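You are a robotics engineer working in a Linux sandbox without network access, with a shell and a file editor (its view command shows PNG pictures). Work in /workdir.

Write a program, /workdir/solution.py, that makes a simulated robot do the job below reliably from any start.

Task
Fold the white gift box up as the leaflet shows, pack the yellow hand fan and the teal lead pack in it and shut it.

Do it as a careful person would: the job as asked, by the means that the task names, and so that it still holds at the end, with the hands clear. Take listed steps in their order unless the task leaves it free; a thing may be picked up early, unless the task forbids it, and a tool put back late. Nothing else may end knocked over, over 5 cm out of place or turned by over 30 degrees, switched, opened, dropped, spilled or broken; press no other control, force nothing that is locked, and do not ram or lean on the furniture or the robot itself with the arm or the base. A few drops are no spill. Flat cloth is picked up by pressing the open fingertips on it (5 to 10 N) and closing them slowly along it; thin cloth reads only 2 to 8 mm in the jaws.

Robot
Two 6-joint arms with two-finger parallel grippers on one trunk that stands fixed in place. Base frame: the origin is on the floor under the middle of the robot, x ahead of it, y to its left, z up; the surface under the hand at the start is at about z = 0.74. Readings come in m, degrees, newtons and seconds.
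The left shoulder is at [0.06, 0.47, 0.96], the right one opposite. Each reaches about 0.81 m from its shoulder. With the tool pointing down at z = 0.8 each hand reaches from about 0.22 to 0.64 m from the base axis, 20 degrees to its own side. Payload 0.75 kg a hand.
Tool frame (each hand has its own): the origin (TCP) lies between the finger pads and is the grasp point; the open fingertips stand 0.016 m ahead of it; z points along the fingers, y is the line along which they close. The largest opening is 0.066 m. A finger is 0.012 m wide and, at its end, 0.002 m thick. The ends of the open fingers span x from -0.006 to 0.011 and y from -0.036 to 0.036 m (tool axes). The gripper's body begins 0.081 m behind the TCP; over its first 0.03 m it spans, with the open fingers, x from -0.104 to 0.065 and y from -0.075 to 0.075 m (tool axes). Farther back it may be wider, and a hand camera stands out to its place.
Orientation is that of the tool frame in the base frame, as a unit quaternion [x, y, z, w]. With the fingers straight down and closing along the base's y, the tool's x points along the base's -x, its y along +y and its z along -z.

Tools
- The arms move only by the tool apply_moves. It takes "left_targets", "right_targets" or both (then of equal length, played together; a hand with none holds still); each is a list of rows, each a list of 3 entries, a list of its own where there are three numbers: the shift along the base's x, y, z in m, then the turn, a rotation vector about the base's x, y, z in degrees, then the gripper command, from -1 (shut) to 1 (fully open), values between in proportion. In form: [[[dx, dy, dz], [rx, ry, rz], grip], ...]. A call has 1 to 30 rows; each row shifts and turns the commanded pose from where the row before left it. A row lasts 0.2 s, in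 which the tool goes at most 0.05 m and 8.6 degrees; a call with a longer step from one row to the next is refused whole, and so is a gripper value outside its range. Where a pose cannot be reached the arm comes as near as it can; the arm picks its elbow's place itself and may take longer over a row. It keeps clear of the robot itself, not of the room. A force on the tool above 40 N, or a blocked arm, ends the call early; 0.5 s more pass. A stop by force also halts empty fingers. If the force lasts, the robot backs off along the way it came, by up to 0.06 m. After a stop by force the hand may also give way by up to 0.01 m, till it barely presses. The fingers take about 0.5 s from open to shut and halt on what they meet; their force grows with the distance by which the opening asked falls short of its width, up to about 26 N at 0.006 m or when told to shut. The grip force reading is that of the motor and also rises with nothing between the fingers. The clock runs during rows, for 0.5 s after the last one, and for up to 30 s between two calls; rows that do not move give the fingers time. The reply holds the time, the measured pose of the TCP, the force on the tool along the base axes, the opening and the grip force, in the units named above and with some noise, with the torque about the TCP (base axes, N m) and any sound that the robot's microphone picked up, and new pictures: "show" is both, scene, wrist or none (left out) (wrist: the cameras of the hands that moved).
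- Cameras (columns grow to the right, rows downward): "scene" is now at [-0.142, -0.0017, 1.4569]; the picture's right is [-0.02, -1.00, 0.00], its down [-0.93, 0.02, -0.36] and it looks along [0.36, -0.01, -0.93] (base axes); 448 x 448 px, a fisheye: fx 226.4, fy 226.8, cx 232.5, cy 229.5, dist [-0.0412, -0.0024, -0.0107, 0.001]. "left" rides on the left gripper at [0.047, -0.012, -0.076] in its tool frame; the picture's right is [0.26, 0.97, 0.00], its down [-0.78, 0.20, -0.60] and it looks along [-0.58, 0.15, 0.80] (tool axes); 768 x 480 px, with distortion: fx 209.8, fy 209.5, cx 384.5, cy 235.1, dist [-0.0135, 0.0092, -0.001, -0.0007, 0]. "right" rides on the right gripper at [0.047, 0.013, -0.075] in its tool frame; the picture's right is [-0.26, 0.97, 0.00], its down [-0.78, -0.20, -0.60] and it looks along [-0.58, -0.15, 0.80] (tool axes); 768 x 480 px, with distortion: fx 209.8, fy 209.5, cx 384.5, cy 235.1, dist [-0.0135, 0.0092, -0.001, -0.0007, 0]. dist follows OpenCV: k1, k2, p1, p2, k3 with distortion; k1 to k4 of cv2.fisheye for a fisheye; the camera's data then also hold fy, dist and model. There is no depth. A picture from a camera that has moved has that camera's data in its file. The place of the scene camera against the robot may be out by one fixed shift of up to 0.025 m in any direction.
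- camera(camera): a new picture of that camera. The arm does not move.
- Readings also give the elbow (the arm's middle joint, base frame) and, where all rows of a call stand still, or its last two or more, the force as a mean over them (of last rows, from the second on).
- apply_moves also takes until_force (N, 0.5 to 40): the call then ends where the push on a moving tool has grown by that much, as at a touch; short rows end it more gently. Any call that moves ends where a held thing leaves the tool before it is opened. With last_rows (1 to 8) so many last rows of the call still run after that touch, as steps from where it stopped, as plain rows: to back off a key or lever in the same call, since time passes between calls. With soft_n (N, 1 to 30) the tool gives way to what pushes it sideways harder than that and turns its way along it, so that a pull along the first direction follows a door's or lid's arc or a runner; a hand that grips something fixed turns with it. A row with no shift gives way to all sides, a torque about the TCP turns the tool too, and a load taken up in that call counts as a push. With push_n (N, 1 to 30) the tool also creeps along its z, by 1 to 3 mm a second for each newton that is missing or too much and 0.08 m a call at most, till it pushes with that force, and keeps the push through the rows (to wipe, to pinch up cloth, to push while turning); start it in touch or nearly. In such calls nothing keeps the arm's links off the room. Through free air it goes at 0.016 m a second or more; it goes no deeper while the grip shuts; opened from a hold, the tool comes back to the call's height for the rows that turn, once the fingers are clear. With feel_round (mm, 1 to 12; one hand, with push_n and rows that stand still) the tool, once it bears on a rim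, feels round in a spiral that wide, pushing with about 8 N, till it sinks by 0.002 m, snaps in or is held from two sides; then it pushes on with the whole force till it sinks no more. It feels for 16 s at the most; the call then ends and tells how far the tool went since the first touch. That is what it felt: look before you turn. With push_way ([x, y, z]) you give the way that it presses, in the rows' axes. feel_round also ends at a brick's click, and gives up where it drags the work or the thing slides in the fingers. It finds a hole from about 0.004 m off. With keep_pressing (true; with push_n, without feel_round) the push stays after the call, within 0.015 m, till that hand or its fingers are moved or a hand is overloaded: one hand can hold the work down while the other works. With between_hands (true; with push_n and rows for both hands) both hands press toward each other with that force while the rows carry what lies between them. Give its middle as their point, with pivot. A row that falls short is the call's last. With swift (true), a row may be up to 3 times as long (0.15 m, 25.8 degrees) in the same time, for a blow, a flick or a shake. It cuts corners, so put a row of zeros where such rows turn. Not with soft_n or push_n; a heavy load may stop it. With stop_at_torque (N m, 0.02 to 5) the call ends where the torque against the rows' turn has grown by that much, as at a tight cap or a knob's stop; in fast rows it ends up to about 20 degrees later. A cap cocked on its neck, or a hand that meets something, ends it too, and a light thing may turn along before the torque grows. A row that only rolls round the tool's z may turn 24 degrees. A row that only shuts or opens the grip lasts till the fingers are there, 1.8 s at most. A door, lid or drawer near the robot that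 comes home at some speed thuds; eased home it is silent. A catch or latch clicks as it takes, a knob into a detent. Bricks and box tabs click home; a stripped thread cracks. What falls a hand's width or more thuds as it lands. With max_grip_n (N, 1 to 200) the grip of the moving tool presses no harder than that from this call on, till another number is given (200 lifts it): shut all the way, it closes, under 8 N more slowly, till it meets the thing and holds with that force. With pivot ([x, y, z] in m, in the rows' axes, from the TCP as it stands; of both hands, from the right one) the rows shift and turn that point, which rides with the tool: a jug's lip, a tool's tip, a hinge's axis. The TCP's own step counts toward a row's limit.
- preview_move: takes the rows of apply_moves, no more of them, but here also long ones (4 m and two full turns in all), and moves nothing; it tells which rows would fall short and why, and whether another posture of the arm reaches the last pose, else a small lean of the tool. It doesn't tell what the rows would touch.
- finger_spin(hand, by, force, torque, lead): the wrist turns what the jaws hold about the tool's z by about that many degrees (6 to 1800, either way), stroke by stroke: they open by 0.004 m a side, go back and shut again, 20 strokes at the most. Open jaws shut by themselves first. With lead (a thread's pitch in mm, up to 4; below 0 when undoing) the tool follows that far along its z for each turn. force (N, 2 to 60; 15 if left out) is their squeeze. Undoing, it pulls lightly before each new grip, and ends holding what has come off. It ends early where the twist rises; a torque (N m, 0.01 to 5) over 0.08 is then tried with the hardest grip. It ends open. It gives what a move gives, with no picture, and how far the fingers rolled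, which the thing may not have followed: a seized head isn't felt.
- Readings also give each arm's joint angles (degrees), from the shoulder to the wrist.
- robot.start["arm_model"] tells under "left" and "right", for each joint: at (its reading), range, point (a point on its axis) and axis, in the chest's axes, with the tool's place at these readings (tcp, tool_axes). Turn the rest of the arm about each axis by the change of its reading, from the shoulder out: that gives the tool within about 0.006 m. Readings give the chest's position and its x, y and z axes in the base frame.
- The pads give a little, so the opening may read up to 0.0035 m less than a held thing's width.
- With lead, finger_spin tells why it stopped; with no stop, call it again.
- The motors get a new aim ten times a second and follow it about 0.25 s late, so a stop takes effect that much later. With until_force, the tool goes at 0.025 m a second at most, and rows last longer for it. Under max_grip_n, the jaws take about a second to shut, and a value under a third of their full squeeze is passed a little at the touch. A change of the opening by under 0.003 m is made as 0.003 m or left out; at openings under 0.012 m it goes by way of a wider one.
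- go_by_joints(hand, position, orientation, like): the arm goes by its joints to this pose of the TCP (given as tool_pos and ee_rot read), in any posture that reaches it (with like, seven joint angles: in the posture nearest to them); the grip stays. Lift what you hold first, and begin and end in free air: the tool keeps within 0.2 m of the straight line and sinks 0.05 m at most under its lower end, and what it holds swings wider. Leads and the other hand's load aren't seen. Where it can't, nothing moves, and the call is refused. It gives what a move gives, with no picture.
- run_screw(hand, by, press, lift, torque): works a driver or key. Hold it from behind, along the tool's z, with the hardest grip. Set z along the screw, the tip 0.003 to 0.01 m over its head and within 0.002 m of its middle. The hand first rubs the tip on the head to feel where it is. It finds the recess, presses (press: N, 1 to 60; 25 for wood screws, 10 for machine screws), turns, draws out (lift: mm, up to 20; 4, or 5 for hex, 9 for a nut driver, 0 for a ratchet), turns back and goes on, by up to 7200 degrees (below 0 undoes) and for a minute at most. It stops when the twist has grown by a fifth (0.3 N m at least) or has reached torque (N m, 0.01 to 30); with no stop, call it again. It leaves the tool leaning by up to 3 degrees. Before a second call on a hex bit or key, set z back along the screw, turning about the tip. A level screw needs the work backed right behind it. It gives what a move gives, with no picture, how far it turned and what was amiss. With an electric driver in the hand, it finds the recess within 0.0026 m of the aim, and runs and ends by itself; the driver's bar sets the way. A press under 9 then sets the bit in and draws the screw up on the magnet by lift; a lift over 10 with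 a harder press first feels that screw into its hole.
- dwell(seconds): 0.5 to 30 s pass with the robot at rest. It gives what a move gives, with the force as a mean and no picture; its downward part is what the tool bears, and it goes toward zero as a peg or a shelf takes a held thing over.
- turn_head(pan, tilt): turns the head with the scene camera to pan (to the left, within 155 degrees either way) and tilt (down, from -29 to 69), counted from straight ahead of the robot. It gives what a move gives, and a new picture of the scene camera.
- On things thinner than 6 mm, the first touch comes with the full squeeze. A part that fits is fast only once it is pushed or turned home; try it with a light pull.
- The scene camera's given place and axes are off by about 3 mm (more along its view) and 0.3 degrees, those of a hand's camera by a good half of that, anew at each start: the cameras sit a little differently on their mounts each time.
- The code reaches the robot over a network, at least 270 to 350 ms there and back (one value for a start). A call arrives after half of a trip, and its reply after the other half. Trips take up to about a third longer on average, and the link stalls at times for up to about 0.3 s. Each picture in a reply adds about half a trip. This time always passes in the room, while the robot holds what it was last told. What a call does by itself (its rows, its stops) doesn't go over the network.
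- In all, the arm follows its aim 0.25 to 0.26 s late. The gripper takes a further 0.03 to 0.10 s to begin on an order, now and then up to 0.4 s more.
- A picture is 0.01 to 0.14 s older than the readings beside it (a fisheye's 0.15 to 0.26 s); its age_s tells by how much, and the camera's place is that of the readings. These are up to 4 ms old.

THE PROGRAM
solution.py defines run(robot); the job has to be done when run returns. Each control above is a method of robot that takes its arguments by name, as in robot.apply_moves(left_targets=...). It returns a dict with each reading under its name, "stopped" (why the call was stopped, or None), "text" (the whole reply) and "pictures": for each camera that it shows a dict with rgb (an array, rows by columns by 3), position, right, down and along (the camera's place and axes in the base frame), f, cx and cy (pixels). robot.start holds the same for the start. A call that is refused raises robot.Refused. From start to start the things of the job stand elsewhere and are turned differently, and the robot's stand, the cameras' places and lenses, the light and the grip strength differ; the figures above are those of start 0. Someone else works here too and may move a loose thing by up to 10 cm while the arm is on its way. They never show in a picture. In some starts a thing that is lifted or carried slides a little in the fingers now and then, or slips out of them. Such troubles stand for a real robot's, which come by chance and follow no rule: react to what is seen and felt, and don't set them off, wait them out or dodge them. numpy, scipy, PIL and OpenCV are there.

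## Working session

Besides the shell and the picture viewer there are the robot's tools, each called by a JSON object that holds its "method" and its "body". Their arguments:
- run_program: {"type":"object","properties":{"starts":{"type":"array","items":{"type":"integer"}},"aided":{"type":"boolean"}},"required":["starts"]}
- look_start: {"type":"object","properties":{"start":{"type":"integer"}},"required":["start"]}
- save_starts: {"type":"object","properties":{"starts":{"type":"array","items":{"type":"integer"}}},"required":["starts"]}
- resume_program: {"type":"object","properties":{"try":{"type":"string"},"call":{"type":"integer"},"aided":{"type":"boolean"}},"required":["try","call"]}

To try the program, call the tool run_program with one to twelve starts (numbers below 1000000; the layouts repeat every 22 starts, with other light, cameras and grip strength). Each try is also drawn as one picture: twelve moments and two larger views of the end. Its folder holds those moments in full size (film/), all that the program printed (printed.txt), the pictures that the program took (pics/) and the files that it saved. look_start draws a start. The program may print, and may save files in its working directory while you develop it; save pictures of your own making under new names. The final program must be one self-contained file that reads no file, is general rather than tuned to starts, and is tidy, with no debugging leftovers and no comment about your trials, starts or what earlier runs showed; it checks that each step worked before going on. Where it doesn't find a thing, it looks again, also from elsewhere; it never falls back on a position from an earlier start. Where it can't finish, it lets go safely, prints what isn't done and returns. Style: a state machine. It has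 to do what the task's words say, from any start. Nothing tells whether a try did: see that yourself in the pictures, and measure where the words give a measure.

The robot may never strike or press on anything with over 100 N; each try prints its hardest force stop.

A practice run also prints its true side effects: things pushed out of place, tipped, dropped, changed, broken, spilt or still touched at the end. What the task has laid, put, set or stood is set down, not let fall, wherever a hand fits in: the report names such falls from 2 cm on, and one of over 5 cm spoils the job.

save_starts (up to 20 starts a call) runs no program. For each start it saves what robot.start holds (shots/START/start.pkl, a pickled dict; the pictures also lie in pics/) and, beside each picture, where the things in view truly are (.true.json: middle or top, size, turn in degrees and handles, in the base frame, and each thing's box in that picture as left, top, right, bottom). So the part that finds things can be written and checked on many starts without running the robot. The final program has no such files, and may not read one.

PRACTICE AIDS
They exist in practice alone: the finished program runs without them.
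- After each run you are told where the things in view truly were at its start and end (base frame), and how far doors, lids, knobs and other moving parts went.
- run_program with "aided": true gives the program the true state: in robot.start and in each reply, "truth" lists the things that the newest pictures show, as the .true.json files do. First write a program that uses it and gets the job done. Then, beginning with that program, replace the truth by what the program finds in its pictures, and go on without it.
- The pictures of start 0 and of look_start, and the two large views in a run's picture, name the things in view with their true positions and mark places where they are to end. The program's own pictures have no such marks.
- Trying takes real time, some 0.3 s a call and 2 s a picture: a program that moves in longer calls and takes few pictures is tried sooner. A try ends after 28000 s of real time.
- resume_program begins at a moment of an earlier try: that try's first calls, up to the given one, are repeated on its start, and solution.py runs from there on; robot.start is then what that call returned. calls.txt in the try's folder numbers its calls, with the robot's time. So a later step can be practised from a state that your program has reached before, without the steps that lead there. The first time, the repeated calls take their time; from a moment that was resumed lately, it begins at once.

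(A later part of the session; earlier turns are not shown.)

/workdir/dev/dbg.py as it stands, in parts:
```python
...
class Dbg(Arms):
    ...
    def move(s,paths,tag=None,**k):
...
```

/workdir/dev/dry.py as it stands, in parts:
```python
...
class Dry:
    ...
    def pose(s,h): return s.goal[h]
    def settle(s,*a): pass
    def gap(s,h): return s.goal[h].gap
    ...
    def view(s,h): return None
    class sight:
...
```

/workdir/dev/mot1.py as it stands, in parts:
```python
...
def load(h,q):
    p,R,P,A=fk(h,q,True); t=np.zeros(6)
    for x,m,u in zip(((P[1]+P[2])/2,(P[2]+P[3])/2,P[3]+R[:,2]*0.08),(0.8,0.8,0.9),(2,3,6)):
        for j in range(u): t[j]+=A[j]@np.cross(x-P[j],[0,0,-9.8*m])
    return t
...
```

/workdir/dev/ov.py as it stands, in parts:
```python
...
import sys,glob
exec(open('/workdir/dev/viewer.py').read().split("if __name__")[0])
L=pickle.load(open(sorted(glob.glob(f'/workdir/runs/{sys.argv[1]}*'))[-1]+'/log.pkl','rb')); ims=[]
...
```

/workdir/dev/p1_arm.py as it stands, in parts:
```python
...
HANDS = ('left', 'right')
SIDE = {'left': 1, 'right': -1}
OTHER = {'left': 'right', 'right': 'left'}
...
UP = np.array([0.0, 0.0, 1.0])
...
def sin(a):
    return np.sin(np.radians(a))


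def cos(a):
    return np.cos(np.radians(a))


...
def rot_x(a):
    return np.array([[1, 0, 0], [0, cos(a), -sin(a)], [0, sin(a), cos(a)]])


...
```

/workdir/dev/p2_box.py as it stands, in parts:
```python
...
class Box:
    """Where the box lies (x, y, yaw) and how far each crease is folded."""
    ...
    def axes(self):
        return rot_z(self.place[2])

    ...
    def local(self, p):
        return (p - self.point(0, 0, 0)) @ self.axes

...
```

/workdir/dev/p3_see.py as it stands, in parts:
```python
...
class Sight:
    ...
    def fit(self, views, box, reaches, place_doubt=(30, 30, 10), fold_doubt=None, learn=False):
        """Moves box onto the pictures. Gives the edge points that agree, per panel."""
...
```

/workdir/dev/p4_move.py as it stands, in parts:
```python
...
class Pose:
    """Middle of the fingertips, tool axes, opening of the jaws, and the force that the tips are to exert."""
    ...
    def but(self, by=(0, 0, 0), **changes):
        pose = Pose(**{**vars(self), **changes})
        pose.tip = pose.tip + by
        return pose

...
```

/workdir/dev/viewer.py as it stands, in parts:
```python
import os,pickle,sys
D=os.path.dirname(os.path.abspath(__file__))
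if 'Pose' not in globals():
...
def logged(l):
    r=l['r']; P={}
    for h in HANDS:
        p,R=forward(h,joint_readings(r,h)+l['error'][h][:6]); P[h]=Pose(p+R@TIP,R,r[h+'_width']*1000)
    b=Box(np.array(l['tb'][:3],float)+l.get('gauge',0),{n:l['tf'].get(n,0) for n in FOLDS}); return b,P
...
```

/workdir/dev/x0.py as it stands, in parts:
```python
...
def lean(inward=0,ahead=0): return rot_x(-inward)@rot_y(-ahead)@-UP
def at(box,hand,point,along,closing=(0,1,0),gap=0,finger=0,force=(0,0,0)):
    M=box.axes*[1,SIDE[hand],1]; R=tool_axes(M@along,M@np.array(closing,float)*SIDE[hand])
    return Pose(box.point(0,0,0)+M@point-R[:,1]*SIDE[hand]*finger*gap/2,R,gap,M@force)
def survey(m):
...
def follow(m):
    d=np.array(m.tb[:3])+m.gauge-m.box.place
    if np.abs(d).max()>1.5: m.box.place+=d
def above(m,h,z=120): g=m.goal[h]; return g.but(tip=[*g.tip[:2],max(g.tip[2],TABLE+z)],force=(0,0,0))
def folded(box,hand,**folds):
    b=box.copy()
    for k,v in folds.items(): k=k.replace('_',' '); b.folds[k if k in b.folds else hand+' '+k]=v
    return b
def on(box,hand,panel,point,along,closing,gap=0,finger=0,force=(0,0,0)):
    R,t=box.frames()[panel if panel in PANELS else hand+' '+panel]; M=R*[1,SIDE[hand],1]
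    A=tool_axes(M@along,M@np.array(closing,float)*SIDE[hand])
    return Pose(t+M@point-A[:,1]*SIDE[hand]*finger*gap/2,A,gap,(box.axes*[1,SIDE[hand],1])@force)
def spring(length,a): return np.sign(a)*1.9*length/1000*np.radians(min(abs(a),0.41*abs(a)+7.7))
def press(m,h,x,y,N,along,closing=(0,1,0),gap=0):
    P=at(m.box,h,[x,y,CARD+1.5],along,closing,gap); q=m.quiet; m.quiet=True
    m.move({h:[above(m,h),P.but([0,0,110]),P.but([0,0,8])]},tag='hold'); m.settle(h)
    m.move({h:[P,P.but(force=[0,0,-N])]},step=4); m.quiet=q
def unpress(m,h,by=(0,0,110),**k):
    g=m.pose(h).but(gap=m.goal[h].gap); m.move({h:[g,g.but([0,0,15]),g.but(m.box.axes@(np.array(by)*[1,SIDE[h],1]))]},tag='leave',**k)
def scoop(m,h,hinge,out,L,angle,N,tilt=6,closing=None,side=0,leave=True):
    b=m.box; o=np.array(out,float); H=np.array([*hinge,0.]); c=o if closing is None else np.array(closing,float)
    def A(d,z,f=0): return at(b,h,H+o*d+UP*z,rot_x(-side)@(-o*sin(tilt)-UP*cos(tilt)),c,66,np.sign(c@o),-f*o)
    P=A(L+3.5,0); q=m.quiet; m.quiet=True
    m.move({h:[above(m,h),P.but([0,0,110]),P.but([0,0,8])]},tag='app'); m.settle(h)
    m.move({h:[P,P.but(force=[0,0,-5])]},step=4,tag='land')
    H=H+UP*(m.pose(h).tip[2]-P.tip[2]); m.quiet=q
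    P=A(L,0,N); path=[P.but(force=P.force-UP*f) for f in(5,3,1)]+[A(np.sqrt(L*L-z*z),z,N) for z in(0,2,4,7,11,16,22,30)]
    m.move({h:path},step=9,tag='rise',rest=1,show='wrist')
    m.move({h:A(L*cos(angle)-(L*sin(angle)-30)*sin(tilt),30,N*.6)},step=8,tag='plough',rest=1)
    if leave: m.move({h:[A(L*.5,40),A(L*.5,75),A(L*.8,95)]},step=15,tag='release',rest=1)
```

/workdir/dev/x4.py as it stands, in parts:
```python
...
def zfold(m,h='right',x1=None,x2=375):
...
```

View /workdir/v.png

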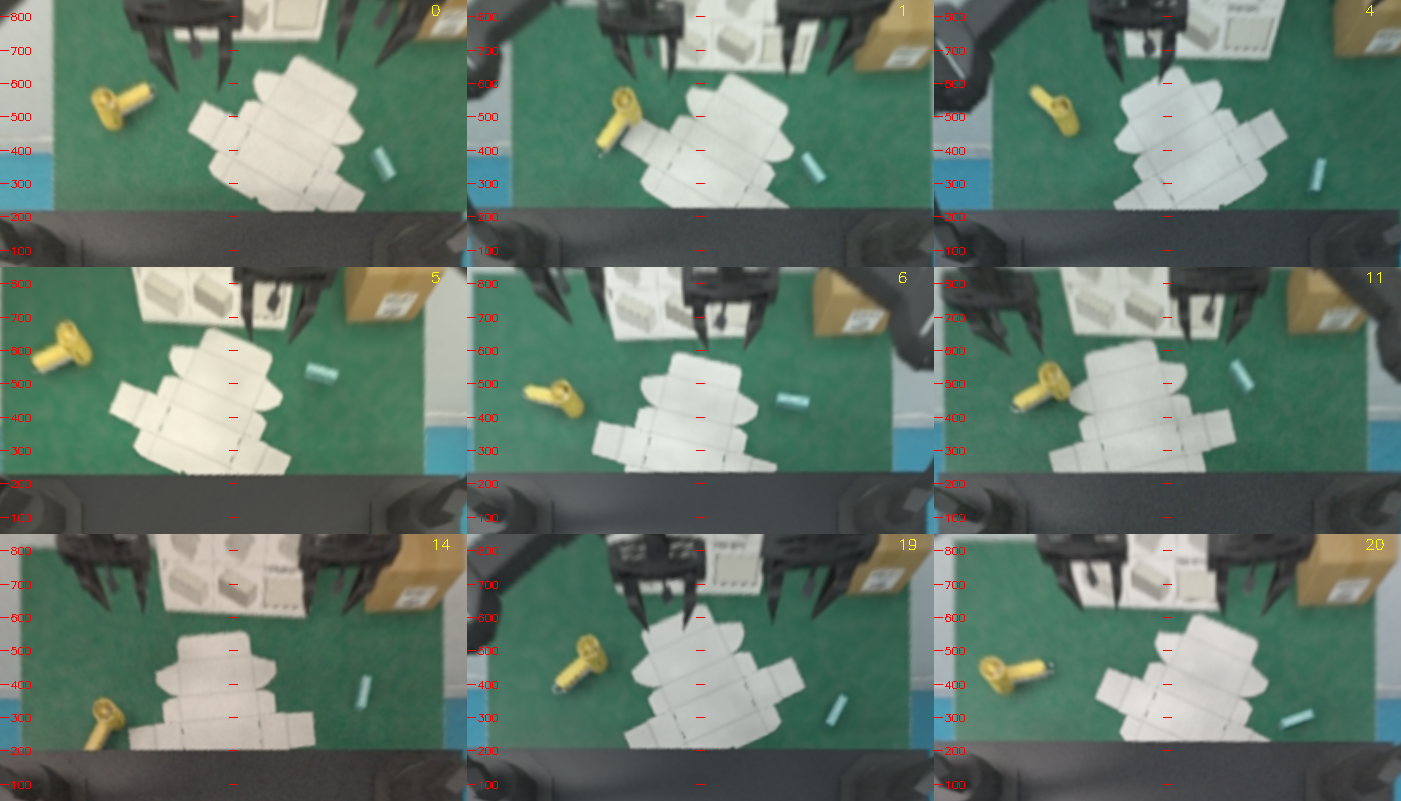

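```bash
cd /workdir; python3 - <<'E'
s=open('dev/x0.py').read()
s=s[:s.index('def scoop(')]+'''def scoop(m,h,hinge,out,L,a1=78,N=3.5,tilt=8,side=0,leave=True):
    b=m.box; o=np.array(out,float); H=np.array([*hinge,0.]); q=m.quiet; m.quiet=True
    def A(a,r,f=0): return at(b,h,H+o*r*cos(a)+UP*r*sin(a),rot_x(-side)@(-o*sin(tilt)-UP*cos(tilt)),o,66,1,f*(-o*cos(a)-UP*sin(a)))
    P=A(0,L+3.5)
    m.move({h:[above(m,h),P.but([0,0,110]),P.but([0,0,8])]},tag='app'); m.settle(h)
    m.move({h:[P,P.but(force=[0,0,-5])]},step=4,tag='land')
    H=H+UP*(m.pose(h).tip[2]-P.tip[2]); m.quiet=q
    P=A(0,L,N); path=[P.but(force=P.force-UP*f) for f in(5,2.5)]+[A(a,L,N) for a in([0,3]+list(np.arange(15,a1-3,12))+[a1])]
    m.move({h:path},step=30,tag='rise',show='wrist')
    if leave: m.move({h:[A(a1,L),A(a1,L+25)]},step=8,tag='release',rest=1,show='wrist')
def look(m,hands,doubt={},place=(30,30,10),reaches=(25,15,8,4,3)):
    V=[m.view(h) for h in hands]; n=m.sight.fit(V,m.box,reaches,place,doubt)
    print('seen',m.box.place-m.gauge,'true',m.tb,sum(n.values()),{k:round(m.box.folds[k]) for k in doubt})
'''
open('dev/x0.py','w').write(s)
open('dev/x4.py','w').write('''def zfold(m,h='right',x1=None,x2=385):
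    b=m.box; o=OTHER[h]
    press(m,o,30,10,16,lean(28,8))
    scoop(m,h,(190,110),(0,1,0),65.5,80,N=3); follow(m)
    def G(a,lid,gap=0,w=45,out=0,psi=15,C=0,load=.75,B=None):
        d=np.array([-sin(psi),-cos(psi),0]); N=load*(spring(232,a)-spring(220,lid-a))/0.075
        B=folded(B or b,h,back=a,lid=lid-a,wing=w); m.shape=B
        return on(B,h,'wing',np.array([180,134,0])-d*out,d,(0,0,-1),gap,0,N*np.array([-sin(a),0,cos(a)])-C*np.array([cos(a),0,sin(a)]))
    m.move({h:[G(0,0,30,w=42,out=75),G(0,0,30,w=42)]},step=15,tag='in',show='wrist')
    m.move({h:[G(0,0,0)]},tag='pinch',rest=2)
    if m.gap(h)<.4 and hasattr(m,'log'): return
    m.move({h:[G(20,15),G(45,28,C=1),G(70,35,C=3),G(55,33,load=.3),G(35,30,load=0)]},step=10,turn=4,tag='raise',rest=1)
    unpress(m,o,(0,60,120))
    T=np.array([x1 or 340,0,0])
    m.move({h:[G(35,30,load=0,B=Box(b.place+(T-b.place)*t)) for t in np.linspace(0,1,5)],o:at(Box(T),o,[30,140,130],lean(20,0),(.6,1,0),66)},step=10,turn=3,tag='carry',rest=1,show='wrist')
    b.place[:]=T; b.folds.update({h+' wing':45,'back':35,'lid':-5}); look(m,HANDS,{'back':5,'lid':5})
    press(m,o,-15,0,16,lean(20,12))
    for a,l,C in((70,35,3),(95,37,6),(108,38,9)): m.move({h:G(a,l,C=C)},step=8,turn=4,tag='z%d'%a,rest=1)
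    unpress(m,o,(-20,40,110)); m.move({o:m.goal[o].but([-10,SIDE[o]*210,40],gap=66)},show='wrist')
    for a,l,C in((130,45,7),(148,50,4),(163,50,2)): m.move({h:G(a,l,C=C)},step=8,turn=4,tag='z%d'%a,rest=1)
    m.move({h:[G(140,43,C=3,load=.5),G(115,36,C=3,load=.25),G(88,28,load=0)]},step=10,tag='back',rest=1)
    b.place[:]=x2,0,0
    m.move({h:G(88,28,load=0)},step=10,tag='carry',rest=1)
    m.move({h:[G(88,28,40,load=0),G(88,28,40,load=0,out=80)]},step=15,tag='release',rest=3,show='both')
    b.folds.update(back=88,lid=-59); look(m,HANDS,{'back':5,'lid':8,h+' wing':10,'left back ear':20,'right back ear':20})
def side(m,h='left'):
    b=m.box; press(m,OTHER[h],0,15,15,lean(26,0))
    scoop(m,h,(0,198),(0,1,0),73.5,80,N=3.5); follow(m)
    def G(o,i,gap=0,r=50,tool=None,finger=0,off=0,force=(0,0,0),t=None):
        t=(o+i)/2 if t is None else t; p=np.array([0,118.2+75.1*cos(o)+4.7*cos(t)+r*cos(i)+off*sin(i),.75+75.1*sin(o)+4.7*sin(t)+r*sin(i)-off*cos(i)]); a=i if tool is None else tool
        m.shape=folded(b,h,outer=o,top=t-o,inner=i-t)
        return at(b,h,p,[0,-cos(a),-sin(a)],[0,sin(a),-cos(a)],gap,finger,force)
    m.move({h:[G(0,40,36,r=110),G(0,40,36)]},step=15,tag='in',show='wrist')
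    m.move({h:G(0,42)},tag='pinch',rest=3)
    if m.gap(h)<.4 and hasattr(m,'log'): return
    for o,i in((20,55),(50,75),(90,100)): m.move({h:G(o,i)},step=10,turn=4,tag='lift%d'%o,rest=1)
    m.move({h:[G(65,92),G(42,82)]},step=10,turn=4,tag='ease',rest=1)
    m.move({h:[G(42,82,30),G(42,82,30,r=95),G(42,82,66,r=95,tool=45,finger=-1,off=40),G(42,82,66,r=48,tool=45,finger=-1,off=30)]},step=15,tag='regrip',rest=2,show='both')
    for o,i,t,g in((62,122,48,66),(78,160,55,66),(85,185,62,64),(88,205,72,58),(89,228,84,44),(90,250,89,25),(90,263,90,13),(90,270,90,7)):
        m.move({h:G(o,i,g,r=48 if i<200 else 44,tool=t,finger=-1,off=1)},step=8,turn=4,tag='roll%d'%i,rest=2,show='both')
    m.move({h:m.goal[h].but(gap=4)},tag='squeeze',rest=3,show='both')
    m.move({h:[m.goal[h].but(gap=50),m.goal[h].but([0,0,80],gap=50)]},step=10,tag='release',rest=8,show='both')
def body(m):
    b=survey(m)
    {341:zfold,259:zfold,287:side}[m.tb[0]](m)
''')
E
python3 dev/dry.py 259,34,-14 x0.py,x4.py zfold; python3 dev/dry.py 341,78,-24 x0.py,x4.py zfold; python3 dev/dry.py 287,-13,-6 x0.py,x4.py side l; ./mk p1_arm.py p2_box.py p3_see.py p4_move.py dbg.py x0.py x4.py
```

```text
9 raise {'right singular': array([ 47. ,  10.8, 130.8, 118.9,  11.5, -74.5])}
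seen [340.   0.   0.] true [259.0, 34.0, -14.0] 0 {'back': 35, 'lid': -5}
seen [385.   0.   0.] true [259.0, 34.0, -14.0] 0 {'back': 88, 'lid': -59, 'right wing': 45, 'left back ear': 0, 'right back ear': 0}
time 63.20000000000002
9 raise {'right singular': array([ 40.6,  24.9, 114. ,  99.2,  10.9, -48.7])}
11 carry {'right singular': array([ 40.6,  24.9, 114. ,  99.2,  10.9, -48.7])}
seen [340.   0.   0.] true [341.0, 78.0, -24.0] 0 {'back': 35, 'lid': -5}
seen [385.   0.   0.] true [341.0, 78.0, -24.0] 0 {'back': 88, 'lid': -59, 'right wing': 45, 'left back ear': 0, 'right back ear': 0}
time 62.400000000000006
time 57.29999999999998
```

View /workdir/v.png

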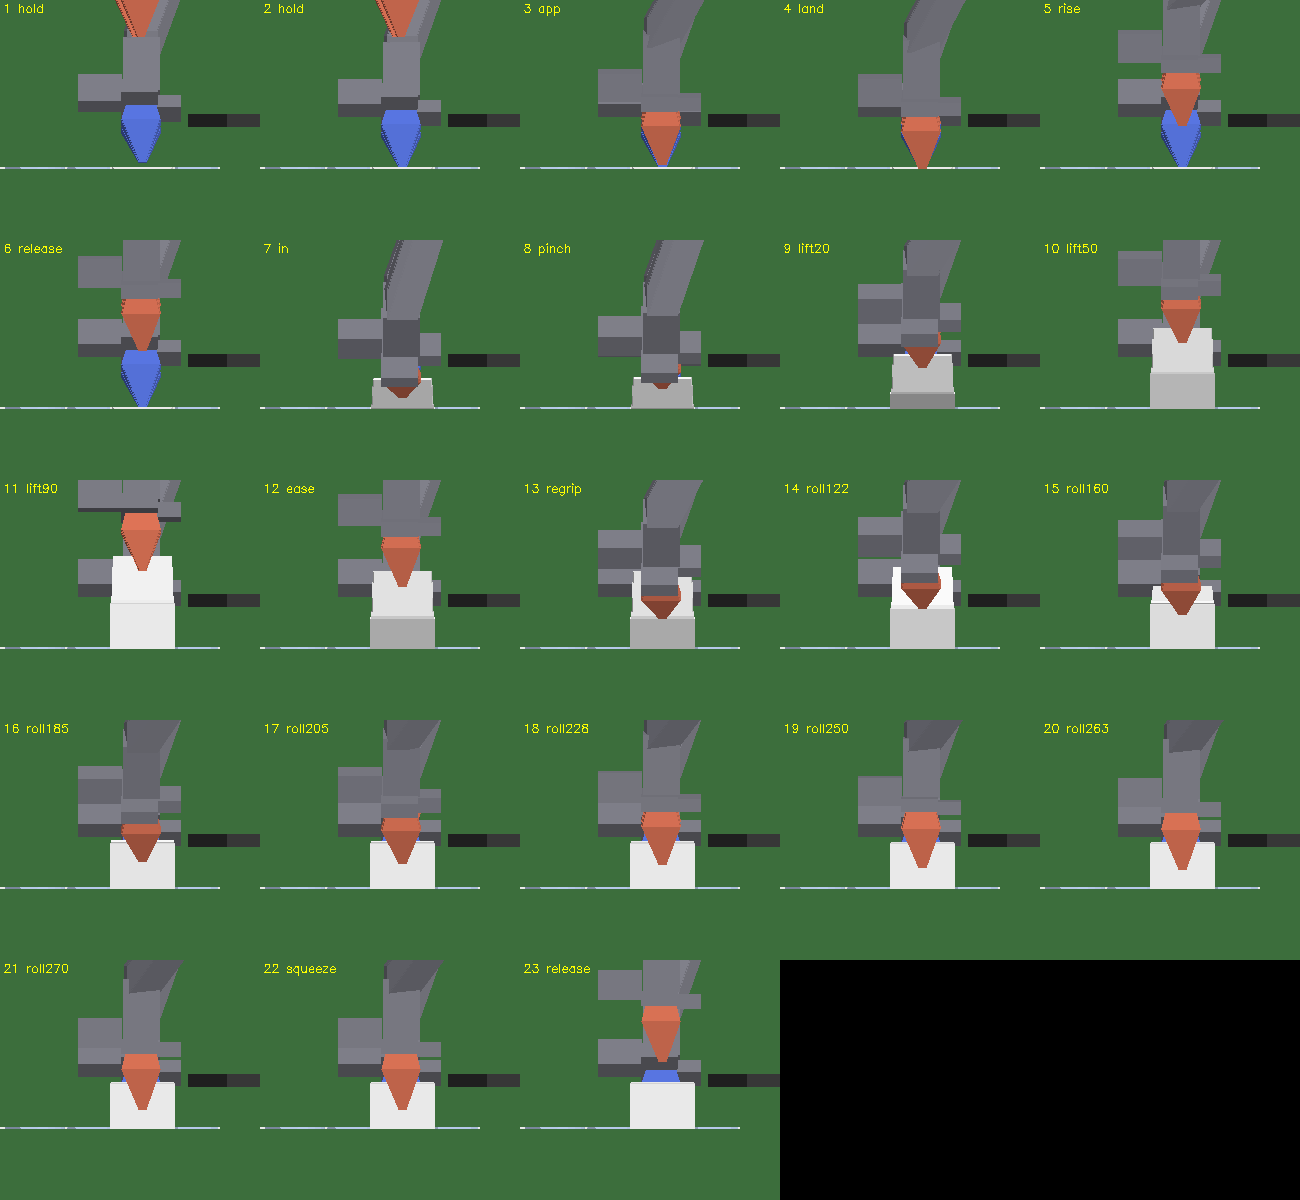

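```bash
cd /workdir; sed -i 's/G(20,15),G(45,28,C=1),G(70,35,C=3),G(55,33,load=.3),G(35,30,load=0)/G(20,15),G(50,30,C=1),G(35,30,load=0)/' dev/x4.py; python3 dev/dry.py 259,34,-14 x0.py,x4.py zfold; python3 dev/dry.py 341,78,-24 x0.py,x4.py zfold;  ./mk p1_arm.py p2_box.py p3_see.py p4_move.py dbg.py x0.py x4.py
```

```text
seen [340.   0.   0.] true [259.0, 34.0, -14.0] 0 {'back': 35, 'lid': -5}
seen [385.   0.   0.] true [259.0, 34.0, -14.0] 0 {'back': 88, 'lid': -59, 'right wing': 45, 'left back ear': 0, 'right back ear': 0}
time 61.80000000000001
9 raise {'right singular': array([ 40.6,  24.9, 114. ,  99.2,  10.9, -48.7])}
11 carry {'right singular': array([ 40.6,  24.9, 114. ,  99.2,  10.9, -48.7])}
seen [340.   0.   0.] true [341.0, 78.0, -24.0] 0 {'back': 35, 'lid': -5}
seen [385.   0.   0.] true [341.0, 78.0, -24.0] 0 {'back': 88, 'lid': -59, 'right wing': 45, 'left back ear': 0, 'right back ear': 0}
time 61.0
```

{"method": "run_program", "body": {"starts": [18,5,6], "aided": true}}

```text
start 18: the program ran to its end; ended at 79 s after 30 calls; force stops 0; side effects: gift box is still touched; picture: runs/021_start18/film.png
truly, at the start (base frame, m): white gift box middle [0.287, -0.013, 0.741], turned -96.0 degrees; yellow hand fan middle [0.45, 0.432, 0.774], turned -149.0 degrees; white gift box inside top [0.291, -0.013, 0.742], turned -96.0 degrees; teal lead pack middle [0.424, -0.341, 0.751], turned 107.0 degrees; white gift box left back ear middle [0.392, 0.116, 0.741], turned to 0.0 degrees (shut 90.0, open 0.0); white gift box left wall top middle [0.31, 0.182, 0.741], turned to 0.0 degrees (shut 90.0, open 0.0); white gift box left inner wall middle [0.314, 0.221, 0.741], turned to 0.0 degrees (shut 90.0, open 0.0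); white gift box left outer wall middle [0.305, 0.142, 0.741], turned to -0.0 degrees (shut 90.0, open 0.0); white gift box left lid wing middle [0.483, 0.104, 0.741], turned to 0.0 degrees (shut 90.0, open 0.0); white gift box left front ear middle [0.215, 0.136, 0.741], turned to -0.0 degrees (shut 90.0, open 0.0); white gift box right back ear middle [0.36, -0.162, 0.741], turned to 0.0 degrees (shut 90.0, open 0.0); white gift box right outer wall middle [0.27, -0.168, 0.741], turned to -0.0 degrees (shut 90.0, open 0.0); white gift box back wall middle [0.378, -0.023, 0.741], turned to -0.0 degrees (shut 90.0, open 0.0); white gift box right wall top middle [0.265, -0.207, 0.741], turned to 0.0 degrees (shut 90.0, open 0.0); white gift box right inner wall middle [0.261, -0.246, 0.741], turned to 0.0 degrees (shut 90.0, open 0.0); white gift box right lid wing middle [0.452, -0.171, 0.741], turned to 0.0 degrees (shut 90.0, open 0.0)
truly, at the end (base frame, m): white gift box middle [0.288, -0.013, 0.741], turned -97.0 degrees; yellow hand fan middle [0.45, 0.432, 0.774], turned -149.0 degrees; white gift box inside top [0.292, -0.014, 0.742], turned -97.0 degrees; teal lead pack middle [0.424, -0.341, 0.751], turned 107.0 degrees; white gift box left inner wall middle [0.303, 0.118, 0.82], turned to 93.6 degrees (shut 90.0, open 0.0); white gift box left wall top middle [0.306, 0.15, 0.803], turned to 9.7 degrees (shut 90.0, open 0.0); white gift box back wall middle [0.378, -0.024, 0.741], turned to 0.0 degrees (shut 90.0, open 0.0); white gift box front wall middle [0.197, -0.003, 0.741], turned to 0.2 degrees (shut 90.0, open 0.0); white gift box left outer wall middle [0.304, 0.127, 0.771], turned to 52.9 degrees (shut 90.0, open 0.0); white gift box right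 outer wall middle [0.27, -0.168, 0.741], turned to 0.0 degrees (shut 90.0, open 0.0); white gift box right back ear middle [0.36, -0.162, 0.741], turned to 0.0 degrees (shut 90.0, open 0.0); white gift box left back ear middle [0.392, 0.115, 0.741], turned to 0.0 degrees (shut 90.0, open 0.0); white gift box left front ear middle [0.215, 0.136, 0.741], turned to 0.0 degrees (shut 90.0, open 0.0); white gift box right wall top middle [0.265, -0.208, 0.741], turned to -0.0 degrees (shut 90.0, open 0.0); white gift box lid middle [0.467, -0.034, 0.741], turned to -0.0 degrees (shut 90.0, open 0.0); white gift box right inner wall middle [0.261, -0.247, 0.741], turned to -0.0 degrees (shut 90.0, open 0.0)
truly, parts that move: white gift box left back ear turns from 90 (shut) to 0 (open) degrees: 0 at the start, 0 to 0 on the way, 0 at the end; white gift box left wall top turns from 90 (shut) to 0 (open) degrees: 0 at the start, -3.3 to 24.3 on the way, 9.7 at the end; white gift box left inner wall turns from 90 (shut) to 0 (open) degrees: 0 at the start, 0 to 156.2 on the way, 93.6 at the end; white gift box left outer wall turns from 90 (shut) to 0 (open) degrees: -0 at the start, -0.1 to 95.1 on the way, 52.9 at the end; white gift box left lid wing turns from 90 (shut) to 0 (open) degrees: 0 at the start, 0 to 0 on the way, 0 at the end; white gift box left front ear turns from 90 (shut) to 0 (open) degrees: -0 at the start, -0 to -0 on the way, 0 at the end; white gift box right back ear turns from 90 (shut) to 0 (open) degrees: 0 at the start, 0 to 0 on the way, 0 at the end; white gift box right outer wall turns from 90 (shut) to 0 (open) degrees: -0 at the start, -0 to 0.1 on the way, 0 at the end
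5 pinch l t 38.4 p [ -0.4 235.1  34.9] e [-0.4  0.2 -1. ] felt [-0.2 -0.  -0.3] F [-1  2  0] w0.8
    T 15 pinch (287, -13, -6.0, 0) li=40 lo=1 lt=1
#16 lift20 l t 40.2 p [ -1.  220.7  68.5] e [-1.  -0.4 -1.8] felt [-0.8  1.   0.8] F [ 1  0 -6] w0.8
    T 16 lift20 (287, -13, -6.0, 0) li=34 lo=20 lt=1
#17 lift50 l t 42.4 p [ -2.8 180.7 108.7] e [-2.8 -0.9 -2.1] felt [0.5 0.3 2.1] F [-6  6  0] w0.8
    T 17 lift50 (287, -13, -6.0, 0) li=26 lo=50
#18 lift90 l t 45.0 p [ -5.  108.1 126. ] e [-5.  -1.  -3.8] felt [ 0.4  0.6 -3. ] F [-9  8 -2] w0.8
    T 18 lift90 (288, -13, -7.0, 0) li=14 lo=90 lt=-3
#19 ease l t 47.8 p [ -2.9 180.8 104.3] e [-2.9 -2.3 -0.3] felt [-0.2  1.4  7.6] F [ 4 -5 -2] w0.8
    T 19 ease (288, -13, -7.0, 0) li=37 lo=44
#20 regrip l t 52.0 p [ -1.  236.2  73.9] e [-1.   0.3 -1.3] felt [-0.8  1.2  2.9] F [-5  2  3] w65.6
    T 20 regrip (288, -13, -7.0, 0) li=37 lo=42
#21 roll122 l t 55.7 p [ -0.2 153.2  89.8] e [-0.2 -0.1 -1.1] felt [-1.2  1.7  2.2] F [-5  4  3] w65.6
    T 21 roll122 (288, -13, -7.0, 0) li=42 lo=72 lt=2
#22 roll160 l t 58.4 p [ -0.4 112.7  75.4] e [-0.4 -1.1 -1.4] felt [-1.5  2.5  3.2] F [-4  4  2] w65.6
    T 22 roll160 (288, -13, -7.0, 0) li=65 lo=87 lt=7
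#23 roll185 l t 60.5 p [  0.7 100.6  60.2] e [ 0.7 -1.2 -0.5] felt [-1.2  1.7  1.1] F [-5  4  2] w65.6
    T 23 roll185 (288, -13, -7.0, 0) li=81 lo=95 lt=11
#24 roll205 l t 63.2 p [ -0.8 102.5  50.8] e [-0.8 -1.7 -1. ] felt [-0.3  1.1  3.7] F [-4  5  2] w57.0
    T 24 roll205 (288, -13, -7.0, 0) li=104 lo=95 lt=12
#25 roll228 l t 65.3 p [ -0.8 106.   43. ] e [-0.8 -0.8 -0.2] felt [-0.4  0.9  2.6] F [-4  6  2] w44.3
    T 25 roll228 (288, -13, -7.0, 0) li=126 lo=83 lt=9
#26 roll250 l t 67.7 p [ -0.4 109.   35.2] e [-0.4 -1.  -0.2] felt [ 0.7 -0.7 -5.1] F [-4  7  2] w23.5
    T 26 roll250 (288, -13, -7.0, 0) li=147 lo=88 lt=8
#27 roll263 l t 69.4 p [  0.1 110.   34.6] e [ 0.1 -3.7  2. ] felt [ 0.   0.4 -4.5] F [-1 -1  4] w11.9
    T 27 roll263 (288, -13, -7.0, 0) li=156 lo=95 lt=12
#28 roll270 l t 71.1 p [  0.5 114.2  33.8] e [ 0.5 -1.8  1.9] felt [-0.2  0.3 -2.6] F [ 4 -6 -2] w6.5
    T 28 roll270 (288, -13, -7.0, 0) li=156 lo=93 lt=21
#29 squeeze l t 73.7 p [  0.6 116.2  33.9] e [0.6 0.2 2. ] felt [-0.4  0.3  1.5] F [ 3 -4 -3] w3.0
    T 29 squeeze (288, -13, -7.0, 0) li=156 lo=91 lt=24
#30 release l t 79.0 p [ -0.3 115.  112.4] e [-0.3 -1.   0.6] felt [ 0.1  0.  -1.5] F [ 0  0 -5] w50.5
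    T 30 release (288, -13, -7.0, 0) li=94 lo=53 lt=10
real 131.82239365577698

start 5: the program ran to its end; ended at 85 s after 33 calls; force stops 0; side effects: none; picture: runs/021_start5/film.png
truly, at the start (base frame, m): white gift box middle [0.341, 0.078, 0.741], turned -114.0 degrees; yellow hand fan middle [0.553, 0.484, 0.774], turned 107.0 degrees; white gift box inside top [0.344, 0.076, 0.742], turned -114.0 degrees; teal lead pack middle [0.51, -0.275, 0.751], turned -106.0 degrees; white gift box right back ear middle [0.366, -0.086, 0.741], turned to 0.0 degrees (shut 90.0, open 0.0); white gift box right outer wall middle [0.278, -0.065, 0.741], turned to -0.0 degrees (shut 90.0, open 0.0); white gift box right wall top middle [0.262, -0.101, 0.741], turned to 0.0 degrees (shut 90.0, open 0.0); white gift box right inner wall middle [0.246, -0.137, 0.741], turned to 0.0 degrees (shut 90.0, open 0.0); white gift box right lid wing middle [0.45, -0.122, 0.741], turned to 0.0 degrees (shut 90.0, open 0.0); white gift box back wall middle [0.424, 0.041, 0.741], turned to -0.0 degrees (shut 90.0, open 0.0); white gift box right front ear middle [0.203, -0.014, 0.741], turned to -0.0 degrees (shut 90.0, open 0.0); white gift box lid middle [0.506, 0.005, 0.741], turned to -0.0 degrees (shut 90.0, open 0.0); white gift box front wall middle [0.258, 0.114, 0.741], turned to -0.0 degrees (shut 90.0, open 0.0); white gift box tuck flap middle [0.586, -0.03, 0.741], turned to -0.0 degrees (shut 90.0, open 0.0); white gift box left back ear middle [0.479, 0.17, 0.741], turned to 0.0 degrees (shut 90.0, open 0.0); white gift box left lid wing middle [0.562, 0.131, 0.741], turned to 0.0 degrees (shut 90.0, open 0.0)
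truly, at the end (base frame, m): white gift box middle [0.364, 0.002, 0.741], turned -92.0 degrees; yellow hand fan middle [0.553, 0.484, 0.774], turned 107.0 degrees; white gift box inside top [0.368, 0.002, 0.742], turned -92.0 degrees; teal lead pack middle [0.51, -0.275, 0.751], turned -106.0 degrees; white gift box right lid wing middle [0.474, -0.133, 0.85], turned to 38.9 degrees (shut 90.0, open 0.0); white gift box right back ear middle [0.429, -0.138, 0.774], turned to -16.5 degrees (shut 90.0, open 0.0); white gift box left inner wall middle [0.371, 0.237, 0.741], turned to 0.1 degrees (shut 90.0, open 0.0); white gift box left wall top middle [0.37, 0.198, 0.741], turned to 0.2 degrees (shut 90.0, open 0.0); white gift box left front ear middle [0.279, 0.144, 0.742], turned to 0.8 degrees (shut 90.0, open 0.0); white gift box right wall top middle [0.358, -0.193, 0.741], turned to 0.0 degrees (shut 90.0, open 0.0); white gift box left outer wall middle [0.369, 0.158, 0.741], turned to -0.0 degrees (shut 90.0, open 0.0); white gift box lid middle [0.485, -0.001, 0.834], turned to -52.7 degrees (shut 90.0, open 0.0); white gift box right outer wall middle [0.36, -0.154, 0.741], turned to 0.0 degrees (shut 90.0, open 0.0); white gift box right inner wall middle [0.357, -0.233, 0.741], turned to -0.0 degrees (shut 90.0, open 0.0); white gift box tuck flap middle [0.565, -0.004, 0.868], turned to 0.0 degrees (shut 90.0, open 0.0); white gift box left back ear middle [0.437, 0.139, 0.774], turned to -16.2 degrees (shut 90.0, open 0.0)
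truly, parts that move: white gift box right back ear turns from 90 (shut) to 0 (open) degrees: 0 at the start, -29.5 to 0 on the way, -16.5 at the end; white gift box right outer wall turns from 90 (shut) to 0 (open) degrees: -0 at the start, -0.2 to 2.1 on the way, 0 at the end; white gift box right wall top turns from 90 (shut) to 0 (open) degrees: 0 at the start, 0 to 0 on the way, 0 at the end; white gift box right inner wall turns from 90 (shut) to 0 (open) degrees: 0 at the start, 0 to 0 on the way, -0 at the end; white gift box right lid wing turns from 90 (shut) to 0 (open) degrees: 0 at the start, 0 to 79.2 on the way, 38.9 at the end; white gift box back wall turns from 90 (shut) to 0 (open) degrees: -0 at the start, -0 to 156.9 on the way, 75.6 at the end; white gift box right front ear turns from 90 (shut) to 0 (open) degrees: -0 at the start, -0 to 2 on the way, 1.4 at the end; white gift box lid turns from 90 (shut) to 0 (open) degrees: -0 at the start, -104.8 to 3.4 on the way, -52.7 at the end
 felt [-1.2  0.2  0.3] F [ 9 -2 -1] w66.0
    T 18 carry (333, 9, -4.0, 2) back=26 lfe=1 lid=3 rw=42
seen [334.6   9.4  -3.7] true (333, 9, -4.0, 2) 132 {'back': 28, 'lid': 1}
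    T 19 hold (334, 9, -4.0, 2) back=26 front=1 lfe=1 lid=3 rw=43
    T 20 hold (335, 8, -3.0, 0) back=32 front=1 lfe=1 lid=-2 rw=43
#21 z70 r t 59.0 p [ 107.2 -125.9  118.7] e [-4.4  1.1  4.1] felt [-1.4  3.5 -2.3] F [13 -5  4] w1.2
    T 21 z70 (334, 9, -3.0, 0) back=70 front=1 lfe=1 lid=-29 rw=47
#22 z95 r t 61.0 p [  66.  -126.1  121.8] e [-11.9   0.8   1.7] felt [-1.5  2.3 -1.5] F [  6 -11  12] w0.9
    T 22 z95 (334, 9, -3.0, 0) back=102 front=1 lfe=1 lid=-60 rw=45
#23 z108 r t 62.8 p [  42.7 -126.4  110.7] e [-17.7   0.6  -6.5] felt [ 0.3  1.4 -4.6] F [ 1 -4  9] w0.9
    T 23 z108 (334, 9, -3.0, 0) back=122 front=1 lfe=1 lid=-82 rw=44
#24 leave l t 65.5 p [-34.   38.6 110.7] e [ 1.3 -1.7 -1.7] felt [-0.8  1.1  1.2] F [ 5 -7 -3] w0.0
    T 24 leave (334, 9, -3.0, 0) back=123 front=1 lfe=1 lid=-83 rw=44
#25 leave l t 67.9 p [-57.7 250.  148.3] e [ 0.6  0.8 -4.1] felt [-2.3  1.2 -0.6] F [ 7 -5 -3] w66.0
    T 25 leave (334, 9, -3.0, 0) back=124 front=1 lfe=1 lid=-84 rw=44
#26 z130 r t 70.3 p [  19.2 -128.    97.6] e [-10.5  -1.   -9. ] felt [-0.7 -2.4  0.1] F [4 6 1] w0.9
    T 26 z130 (334, 10, -3.0, 2) back=141 front=1 lfe=1 lid=-94 rbe=-3 rfe=2 ro=2 rw=45
#27 z148 r t 72.2 p [   6.9 -128.    90.8] e [-3.1 -1.  -0. ] felt [ -9.7 -14.3  12.9] F [ 5  2 16] w0.9
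    T 27 z148 (334, 10, -3.0, 2) back=149 front=1 lfe=1 lid=-96 rbe=-13 rfe=2 ro=2 rw=46
#28 z163 r t 73.8 p [   3.7 -127.    81.5] e [ 1.8 -0.1  8.5] felt [ -8.7 -11.9   7.7] F [ 6  1 23] w0.9
    T 28 z163 (334, 10, -3.0, 1) back=157 front=1 lfe=1 lw=2 lid=-105 rbe=-30 rfe=1 ro=2 rw=45
#29 back r t 77.5 p [  94.1 -127.4  115.5] e [ 0.5 -0.5  0.6] felt [-0.5 -0.4  0.1] F [-7 -5  3] w0.9
    T 29 back (344, 11, -6.0, 0) back=91 front=1 lfe=1 lw=2 lid=-62 rbe=-17 rfe=1 rw=44
#30 carry r t 79.8 p [  92.7 -127.2  112.9] e [-1.  -0.2 -2. ] felt [-0.1 -0.1  0.1] F [-9 -4  2] w0.9
    T 30 carry (364, 2, -2.0, 0) back=76 front=1 lfe=1 lw=2 lid=-47 rbe=-17 rfe=1 rw=44
#31 release r t 82.9 p [  87.6 -181.6  171.1] e [ 1.4  0.  -1.7] felt [ 0.6  0.7 -1.1] F [ 7  4 -1] w39.9
    T 31 release (364, 2, -2.0, 0) back=76 front=1 lbe=-16 lfe=1 lw=2 lid=-53 rbe=-16 rfe=1 rw=39
seen [364.6   1.1  -1.7] true (364, 2, -2.0, 0) 306 {'back': 76, 'lid': -53, 'right wing': 39, 'left back ear': -20, 'right back ear': -16}
real 124.40656542778015

start 6: the program ran to its end; ended at 41 s after 15 calls; force stops 0; side effects: gift box is still touched; picture: runs/021_start6/film.png
truly, at the start (base frame, m): white gift box middle [0.259, 0.034, 0.741], turned -104.0 degrees; yellow hand fan middle [0.428, 0.422, 0.774], turned 74.0 degrees; white gift box inside top [0.263, 0.033, 0.742], turned -104.0 degrees; teal lead pack middle [0.42, -0.283, 0.751], turned 80.0 degrees; white gift box left back ear middle [0.379, 0.149, 0.741], turned to 0.0 degrees (shut 90.0, open 0.0); white gift box right back ear middle [0.313, -0.123, 0.741], turned to 0.0 degrees (shut 90.0, open 0.0); white gift box back wall middle [0.348, 0.012, 0.741], turned to -0.0 degrees (shut 90.0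, open 0.0); white gift box right lid wing middle [0.402, -0.143, 0.741], turned to 0.0 degrees (shut 90.0, open 0.0); white gift box left lid wing middle [0.468, 0.126, 0.741], turned to 0.0 degrees (shut 90.0, open 0.0); white gift box left wall top middle [0.305, 0.224, 0.741], turned to 0.0 degrees (shut 90.0, open 0.0); white gift box lid middle [0.435, -0.009, 0.741], turned to -0.0 degrees (shut 90.0, open 0.0); white gift box left inner wall middle [0.315, 0.262, 0.741], turned to 0.0 degrees (shut 90.0, open 0.0); white gift box left outer wall middle [0.296, 0.186, 0.741], turned to -0.0 degrees (shut 90.0, open 0.0); white gift box right outer wall middle [0.222, -0.118, 0.741], turned to -0.0 degrees (shut 90.0, open 0.0); white gift box right wall top middle [0.213, -0.156, 0.741], turned to 0.0 degrees (shut 90.0, open 0.0); white gift box tuck flap middle [0.519, -0.029, 0.741], turned to -0.0 degrees (shut 90.0, open 0.0)
truly, at the end (base frame, m): white gift box middle [0.259, 0.035, 0.741], turned -104.0 degrees; yellow hand fan middle [0.428, 0.422, 0.774], turned 74.0 degrees; white gift box inside top [0.263, 0.034, 0.742], turned -104.0 degrees; teal lead pack middle [0.422, -0.278, 0.751], turned 80.0 degrees; white gift box right lid wing middle [0.402, -0.142, 0.741], turned to 0.0 degrees (shut 90.0, open 0.0); white gift box back wall middle [0.348, 0.013, 0.741], turned to 0.0 degrees (shut 90.0, open 0.0); white gift box right back ear middle [0.313, -0.122, 0.741], turned to 0.0 degrees (shut 90.0, open 0.0); white gift box front wall middle [0.171, 0.056, 0.741], turned to -0.0 degrees (shut 90.0, open 0.0); white gift box left back ear middle [0.379, 0.149, 0.741], turned to 0.0 degrees (shut 90.0, open 0.0); white gift box lid middle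 [0.435, -0.008, 0.741], turned to -0.0 degrees (shut 90.0, open 0.0); white gift box left outer wall middle [0.296, 0.186, 0.741], turned to 0.0 degrees (shut 90.0, open 0.0); white gift box tuck flap middle [0.519, -0.028, 0.741], turned to 0.0 degrees (shut 90.0, open 0.0); white gift box right outer wall middle [0.223, -0.117, 0.741], turned to 0.0 degrees (shut 90.0, open 0.0); white gift box left wall top middle [0.305, 0.225, 0.741], turned to -0.0 degrees (shut 90.0, open 0.0); white gift box left lid wing middle [0.467, 0.127, 0.741], turned to 0.0 degrees (shut 90.0, open 0.0); white gift box right front ear middle [0.14, -0.08, 0.741], turned to 0.0 degrees (shut 90.0, open 0.0)
truly, parts that move: white gift box left back ear turns from 90 (shut) to 0 (open) degrees: 0 at the start, 0 to 0 on the way, 0 at the end; white gift box right back ear turns from 90 (shut) to 0 (open) degrees: 0 at the start, 0 to 0 on the way, 0 at the end; white gift box back wall turns from 90 (shut) to 0 (open) degrees: -0 at the start, -0 to -0 on the way, 0 at the end; white gift box right lid wing turns from 90 (shut) to 0 (open) degrees: 0 at the start, 0 to 0 on the way, 0 at the end; white gift box left lid wing turns from 90 (shut) to 0 (open) degrees: 0 at the start, 0 to 0 on the way, 0 at the end; white gift box left wall top turns from 90 (shut) to 0 (open) degrees: 0 at the start, 0 to 0 on the way, -0 at the end; white gift box lid turns from 90 (shut) to 0 (open) degrees: -0 at the start, -0 to -0 on the way, -0 at the end; white gift box left inner wall turns from 90 (shut) to 0 (open) degrees: 0 at the start, 0 to 0 on the way, 0 at the end
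    T 4  (259, 34, -14.0, 0) 
box [263.4  29.6 -13.8] 1457
#12 rise r t 33.1 p [187.3 -91.   61.9] e [-2.7 -2.3 -6.8] felt [-0.7 -1.2  2. ] F [ -6 -10   1] w66.0
#13 release r t 35.4 p [190.2 -92.1  92.5] e [ 0.2  0.9 -0.9] felt [-0.6 -1.2  2.6] F [ 1  1 -5] w66.0
#14 in r t 38.9 p [ 185.5 -130.8   21.1] e [ 5.5 -3.   4.2] felt [-0.   1.9 -1. ] F [ -7 -12  18] w30.1
    T 14 in (259, 35, -14.0, 0) 
#15 pinch r t 40.5 p [ 181.3 -127.3   17. ] e [ 1.3 -0.4 -0.7] felt [-0.1  0.2 -0.1] F [-2 -3 -4] w0.0
real 55.48906970024109
```

```bash
cd /workdir; head -c 2500 runs/021_start5/printed.txt; python3 - <<'E'
import pickle,numpy as np
exec(open('/workdir/dev/viewer.py').read().split("if __name__")[0].replace("os.path.dirname(os.path.abspath(__file__))","'/workdir/dev'"))
np.set_printoptions(precision=1,suppress=True,linewidth=200)
for run in('021_start6','021_start5'):
  L=pickle.load(open(f'runs/{run}/log.pkl','rb'))
  for l in L[7:13]:
    st=pickle.loads(l['state']); b=Box(**st['box']); _,P=logged(l); h='right'; g=Pose(**l['goal'][h])
    f=lambda p: b.local(p.tip+p.axes[:,1]*np.sign(p.axes[1,1])*-p.gap/2)
    print(l['n'],l['tag'],f(P[h]),f(g),l['r']['right_ft_force'],l['error'][h][:6])
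E
python3 dev/ov.py 021_start6 12:r 14:r
```

```text
    T 4  (341, 78, -24.0, 0) 
box [349.3  79.  -23.9] 1775
#12 rise r t 33.6 p [188.7 -89.1  70.5] e [-1.3 -0.4  2.2] felt [-0.1  0.   0.7] F [ -6 -14   8] w66.0
    T 12 rise (341, 78, -24.0, 0) rw=79
#13 release r t 35.9 p [189.7 -93.9  94.2] e [-0.3 -0.9  1.3] felt [ 0.  -0.   3.6] F [ 4 10 -3] w66.0
    T 13 release (341, 78, -24.0, 0) rw=39
#14 in r t 39.4 p [ 179.4 -129.9   14.2] e [-0.6 -2.1 -2.6] felt [ 0.3  1.2 -0.5] F [-4 -6  4] w30.0
#15 pinch r t 41.1 p [ 180.2 -126.2   18.1] e [0.2 0.8 0.3] felt [-0.5 -1.6  1.8] F [ 0  2 -5] w0.9
    T 15 pinch (341, 78, -24.0, 0) back=1 rw=44
#16 raise r t 44.7 p [ 148.2 -125.6   86.2] e [-2.9  1.4  2. ] felt [-1.1 -4.2  0.6] F [-2  0  2] w0.9
    T 16 raise (341, 79, -24.0, 0) back=35 lid=-2 rw=44
#17 leave l t 47.6 p [ 30.2  71.3 118.9] e [-0.1  0.7 -2.8] felt [-0.9  0.3  1. ] F [-2 -1 -5] w0.0
    T 17 leave (342, 82, -25.0, 2) back=27 lid=3 rw=44
#18 carry r t 51.1 p [ 211.1 -131.5   82.7] e [-1.8 -0.5 -1.5] felt [-0.7 -1.9  1.1] F [-8 -7  2] w0.9
#18 carry l t 51.1 p [ -3.9  65.1 129.4] e [ 1.9  1.  -0.6] felt [-1.2  0.2  0.3] F [ 9 -2 -1] w66.0
    T 18 carry (333, 9, -4.0, 2) back=26 lfe=1 lid=3 rw=42
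seen [334.6   9.4  -3.7] true (333, 9, -4.0, 2) 132 {'back': 28, 'lid': 1}
    T 19 hold (334, 9, -4.0, 2) back=26 front=1 lfe=1 lid=3 rw=43
    T 20 hold (335, 8, -3.0, 0) back=32 front=1 lfe=1 lid=-2 rw=43
#21 z70 r t 59.0 p [ 107.2 -125.9  118.7] e [-4.4  1.1  4.1] felt [-1.4  3.5 -2.3] F [13 -5  4] w1.2
    T 21 z70 (334, 9, -3.0, 0) back=70 front=1 lfe=1 lid=-29 rw=47
#22 z95 r t 61.0 p [  66.  -126.1  121.8] e [-11.9   0.8   1.7] felt [-1.5  2.3 -1.5] F [  6 -11  12] w0.9
    T 22 z95 (334, 9, -3.0, 0) back=102 front=1 lfe=1 lid=-60 rw=45
#23 z108 r t 62.8 p [  42.7 -126.4  110.7] e [-17.7   0.6  -6.5] felt [ 0.3  1.4 -4.6] F [ 1 -4  9] w0.9
    T 23 z108 (334, 9, -3.0, 0) back=122 front=1 lfe=1 lid=-82 rw=44
#24 leave l t 65.5 p [-34.   38.6 110.7] e [ 1.3 -1.7 -1.7] felt [-0.8  1.1  1.2] F [ 5 -7 -3] w0.0
    T 24 leave (334, 9, -3.0, 0) back=123 front=1 lfe=1 lid=-83 rw=44
#25 leave l t 67.9 p [-57.7 250.  148.3] e [ 0.6  0.8 -4.1] felt [-2.3  1.2 -0.6] F [ 7 -5 -3] w66.0
    T 25 leave (334, 9, -3.0, 0) back=124 front=1 lfe=1 lid=-84 rw=44
#26 z130 r t 70.3 p [  19.2 -128.    97.6] e [-10.5  -1.   -9. ] felt [-0.7 -2.4  0.1] F [4 6 1] w0.9
    T 26 z130 (334, 10, -3.0, 2) back=141 front=1 lfe=1 lid=-94 rbe=-3 rfe=2 ro=2 rw=45
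#27 z148 r t 72.2 p [   6.9 -128.    90.8] e [-3.1 -1.  -0. ] felt [ -8 hold [ 103.  -109.9   97.8] [ 103.4 -109.8   97.2] [5.5, 5.1, -3.3] [ 0.3  0.   0.2 -2.1 -0.4  1.3]
9 hold [ 102.8 -110.3   98. ] [ 103.4 -109.8   97.2] [5.2, 5.2, -3.1] [ 0.3  0.   0.2 -2.1 -0.4  1.3]
10 app [ 190.2 -177.9   10.5] [ 190. -179.    8.] [2.4, 2.2, 2.5] [ 0.3  0.   0.2 -2.1 -0.4  1.3]
11 land [ 189.6 -179.5    0. ] [ 190. -179.    0.] [1.0, 2.2, 12.9] [ 0.3  0.   0.2 -2.1 -0.4  1.3]
12 rise [ 186.9 -123.6   57.3] [ 190.  -121.4   64.2] [-8.4, -7.9, 0.7] [ 0.3  0.   0.2 -2.1 -0.4  1.3]
13 release [ 190.  -124.9   88.1] [ 190.  -125.7   88.8] [1.3, 0.5, -5.1] [ 0.3  0.   0.2 -2.1 -0.4  1.3]
8 hold [  62.3 -149.3  101.9] [  63.2 -148.8  101.4] [4.9, 5.9, -2.4] [-0.6  0.7 -1.2  1.4 -0.7  1.1]
9 hold [  62.4 -149.1  102.8] [  63.2 -148.8  101.4] [5.2, 5.8, -2.5] [-0.6  0.7 -1.2  1.4 -0.7  1.1]
10 app [ 190.1 -177.9   10.6] [ 190. -179.    8.] [2.0, 2.5, 2.6] [-0.6  0.7 -1.2  1.4 -0.7  1.1]
11 land [ 189.5 -179.8   -0.3] [ 190. -179.    0.] [2.6, 3.2, 14.3] [-0.6  0.7 -1.2  1.4 -0.7  1.1]
12 rise [ 188.8 -122.    65.4] [ 190.  -121.4   63.7] [-11.4, -10.7, 8.0] [-0.6  0.7 -1.2  1.4 -0.7  1.1]
13 release [ 189.6 -126.4   89.3] [ 190.  -125.7   88.3] [7.8, 8.0, -3.2] [-0.6  0.7 -1.2  1.4 -0.7  1.1]
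```

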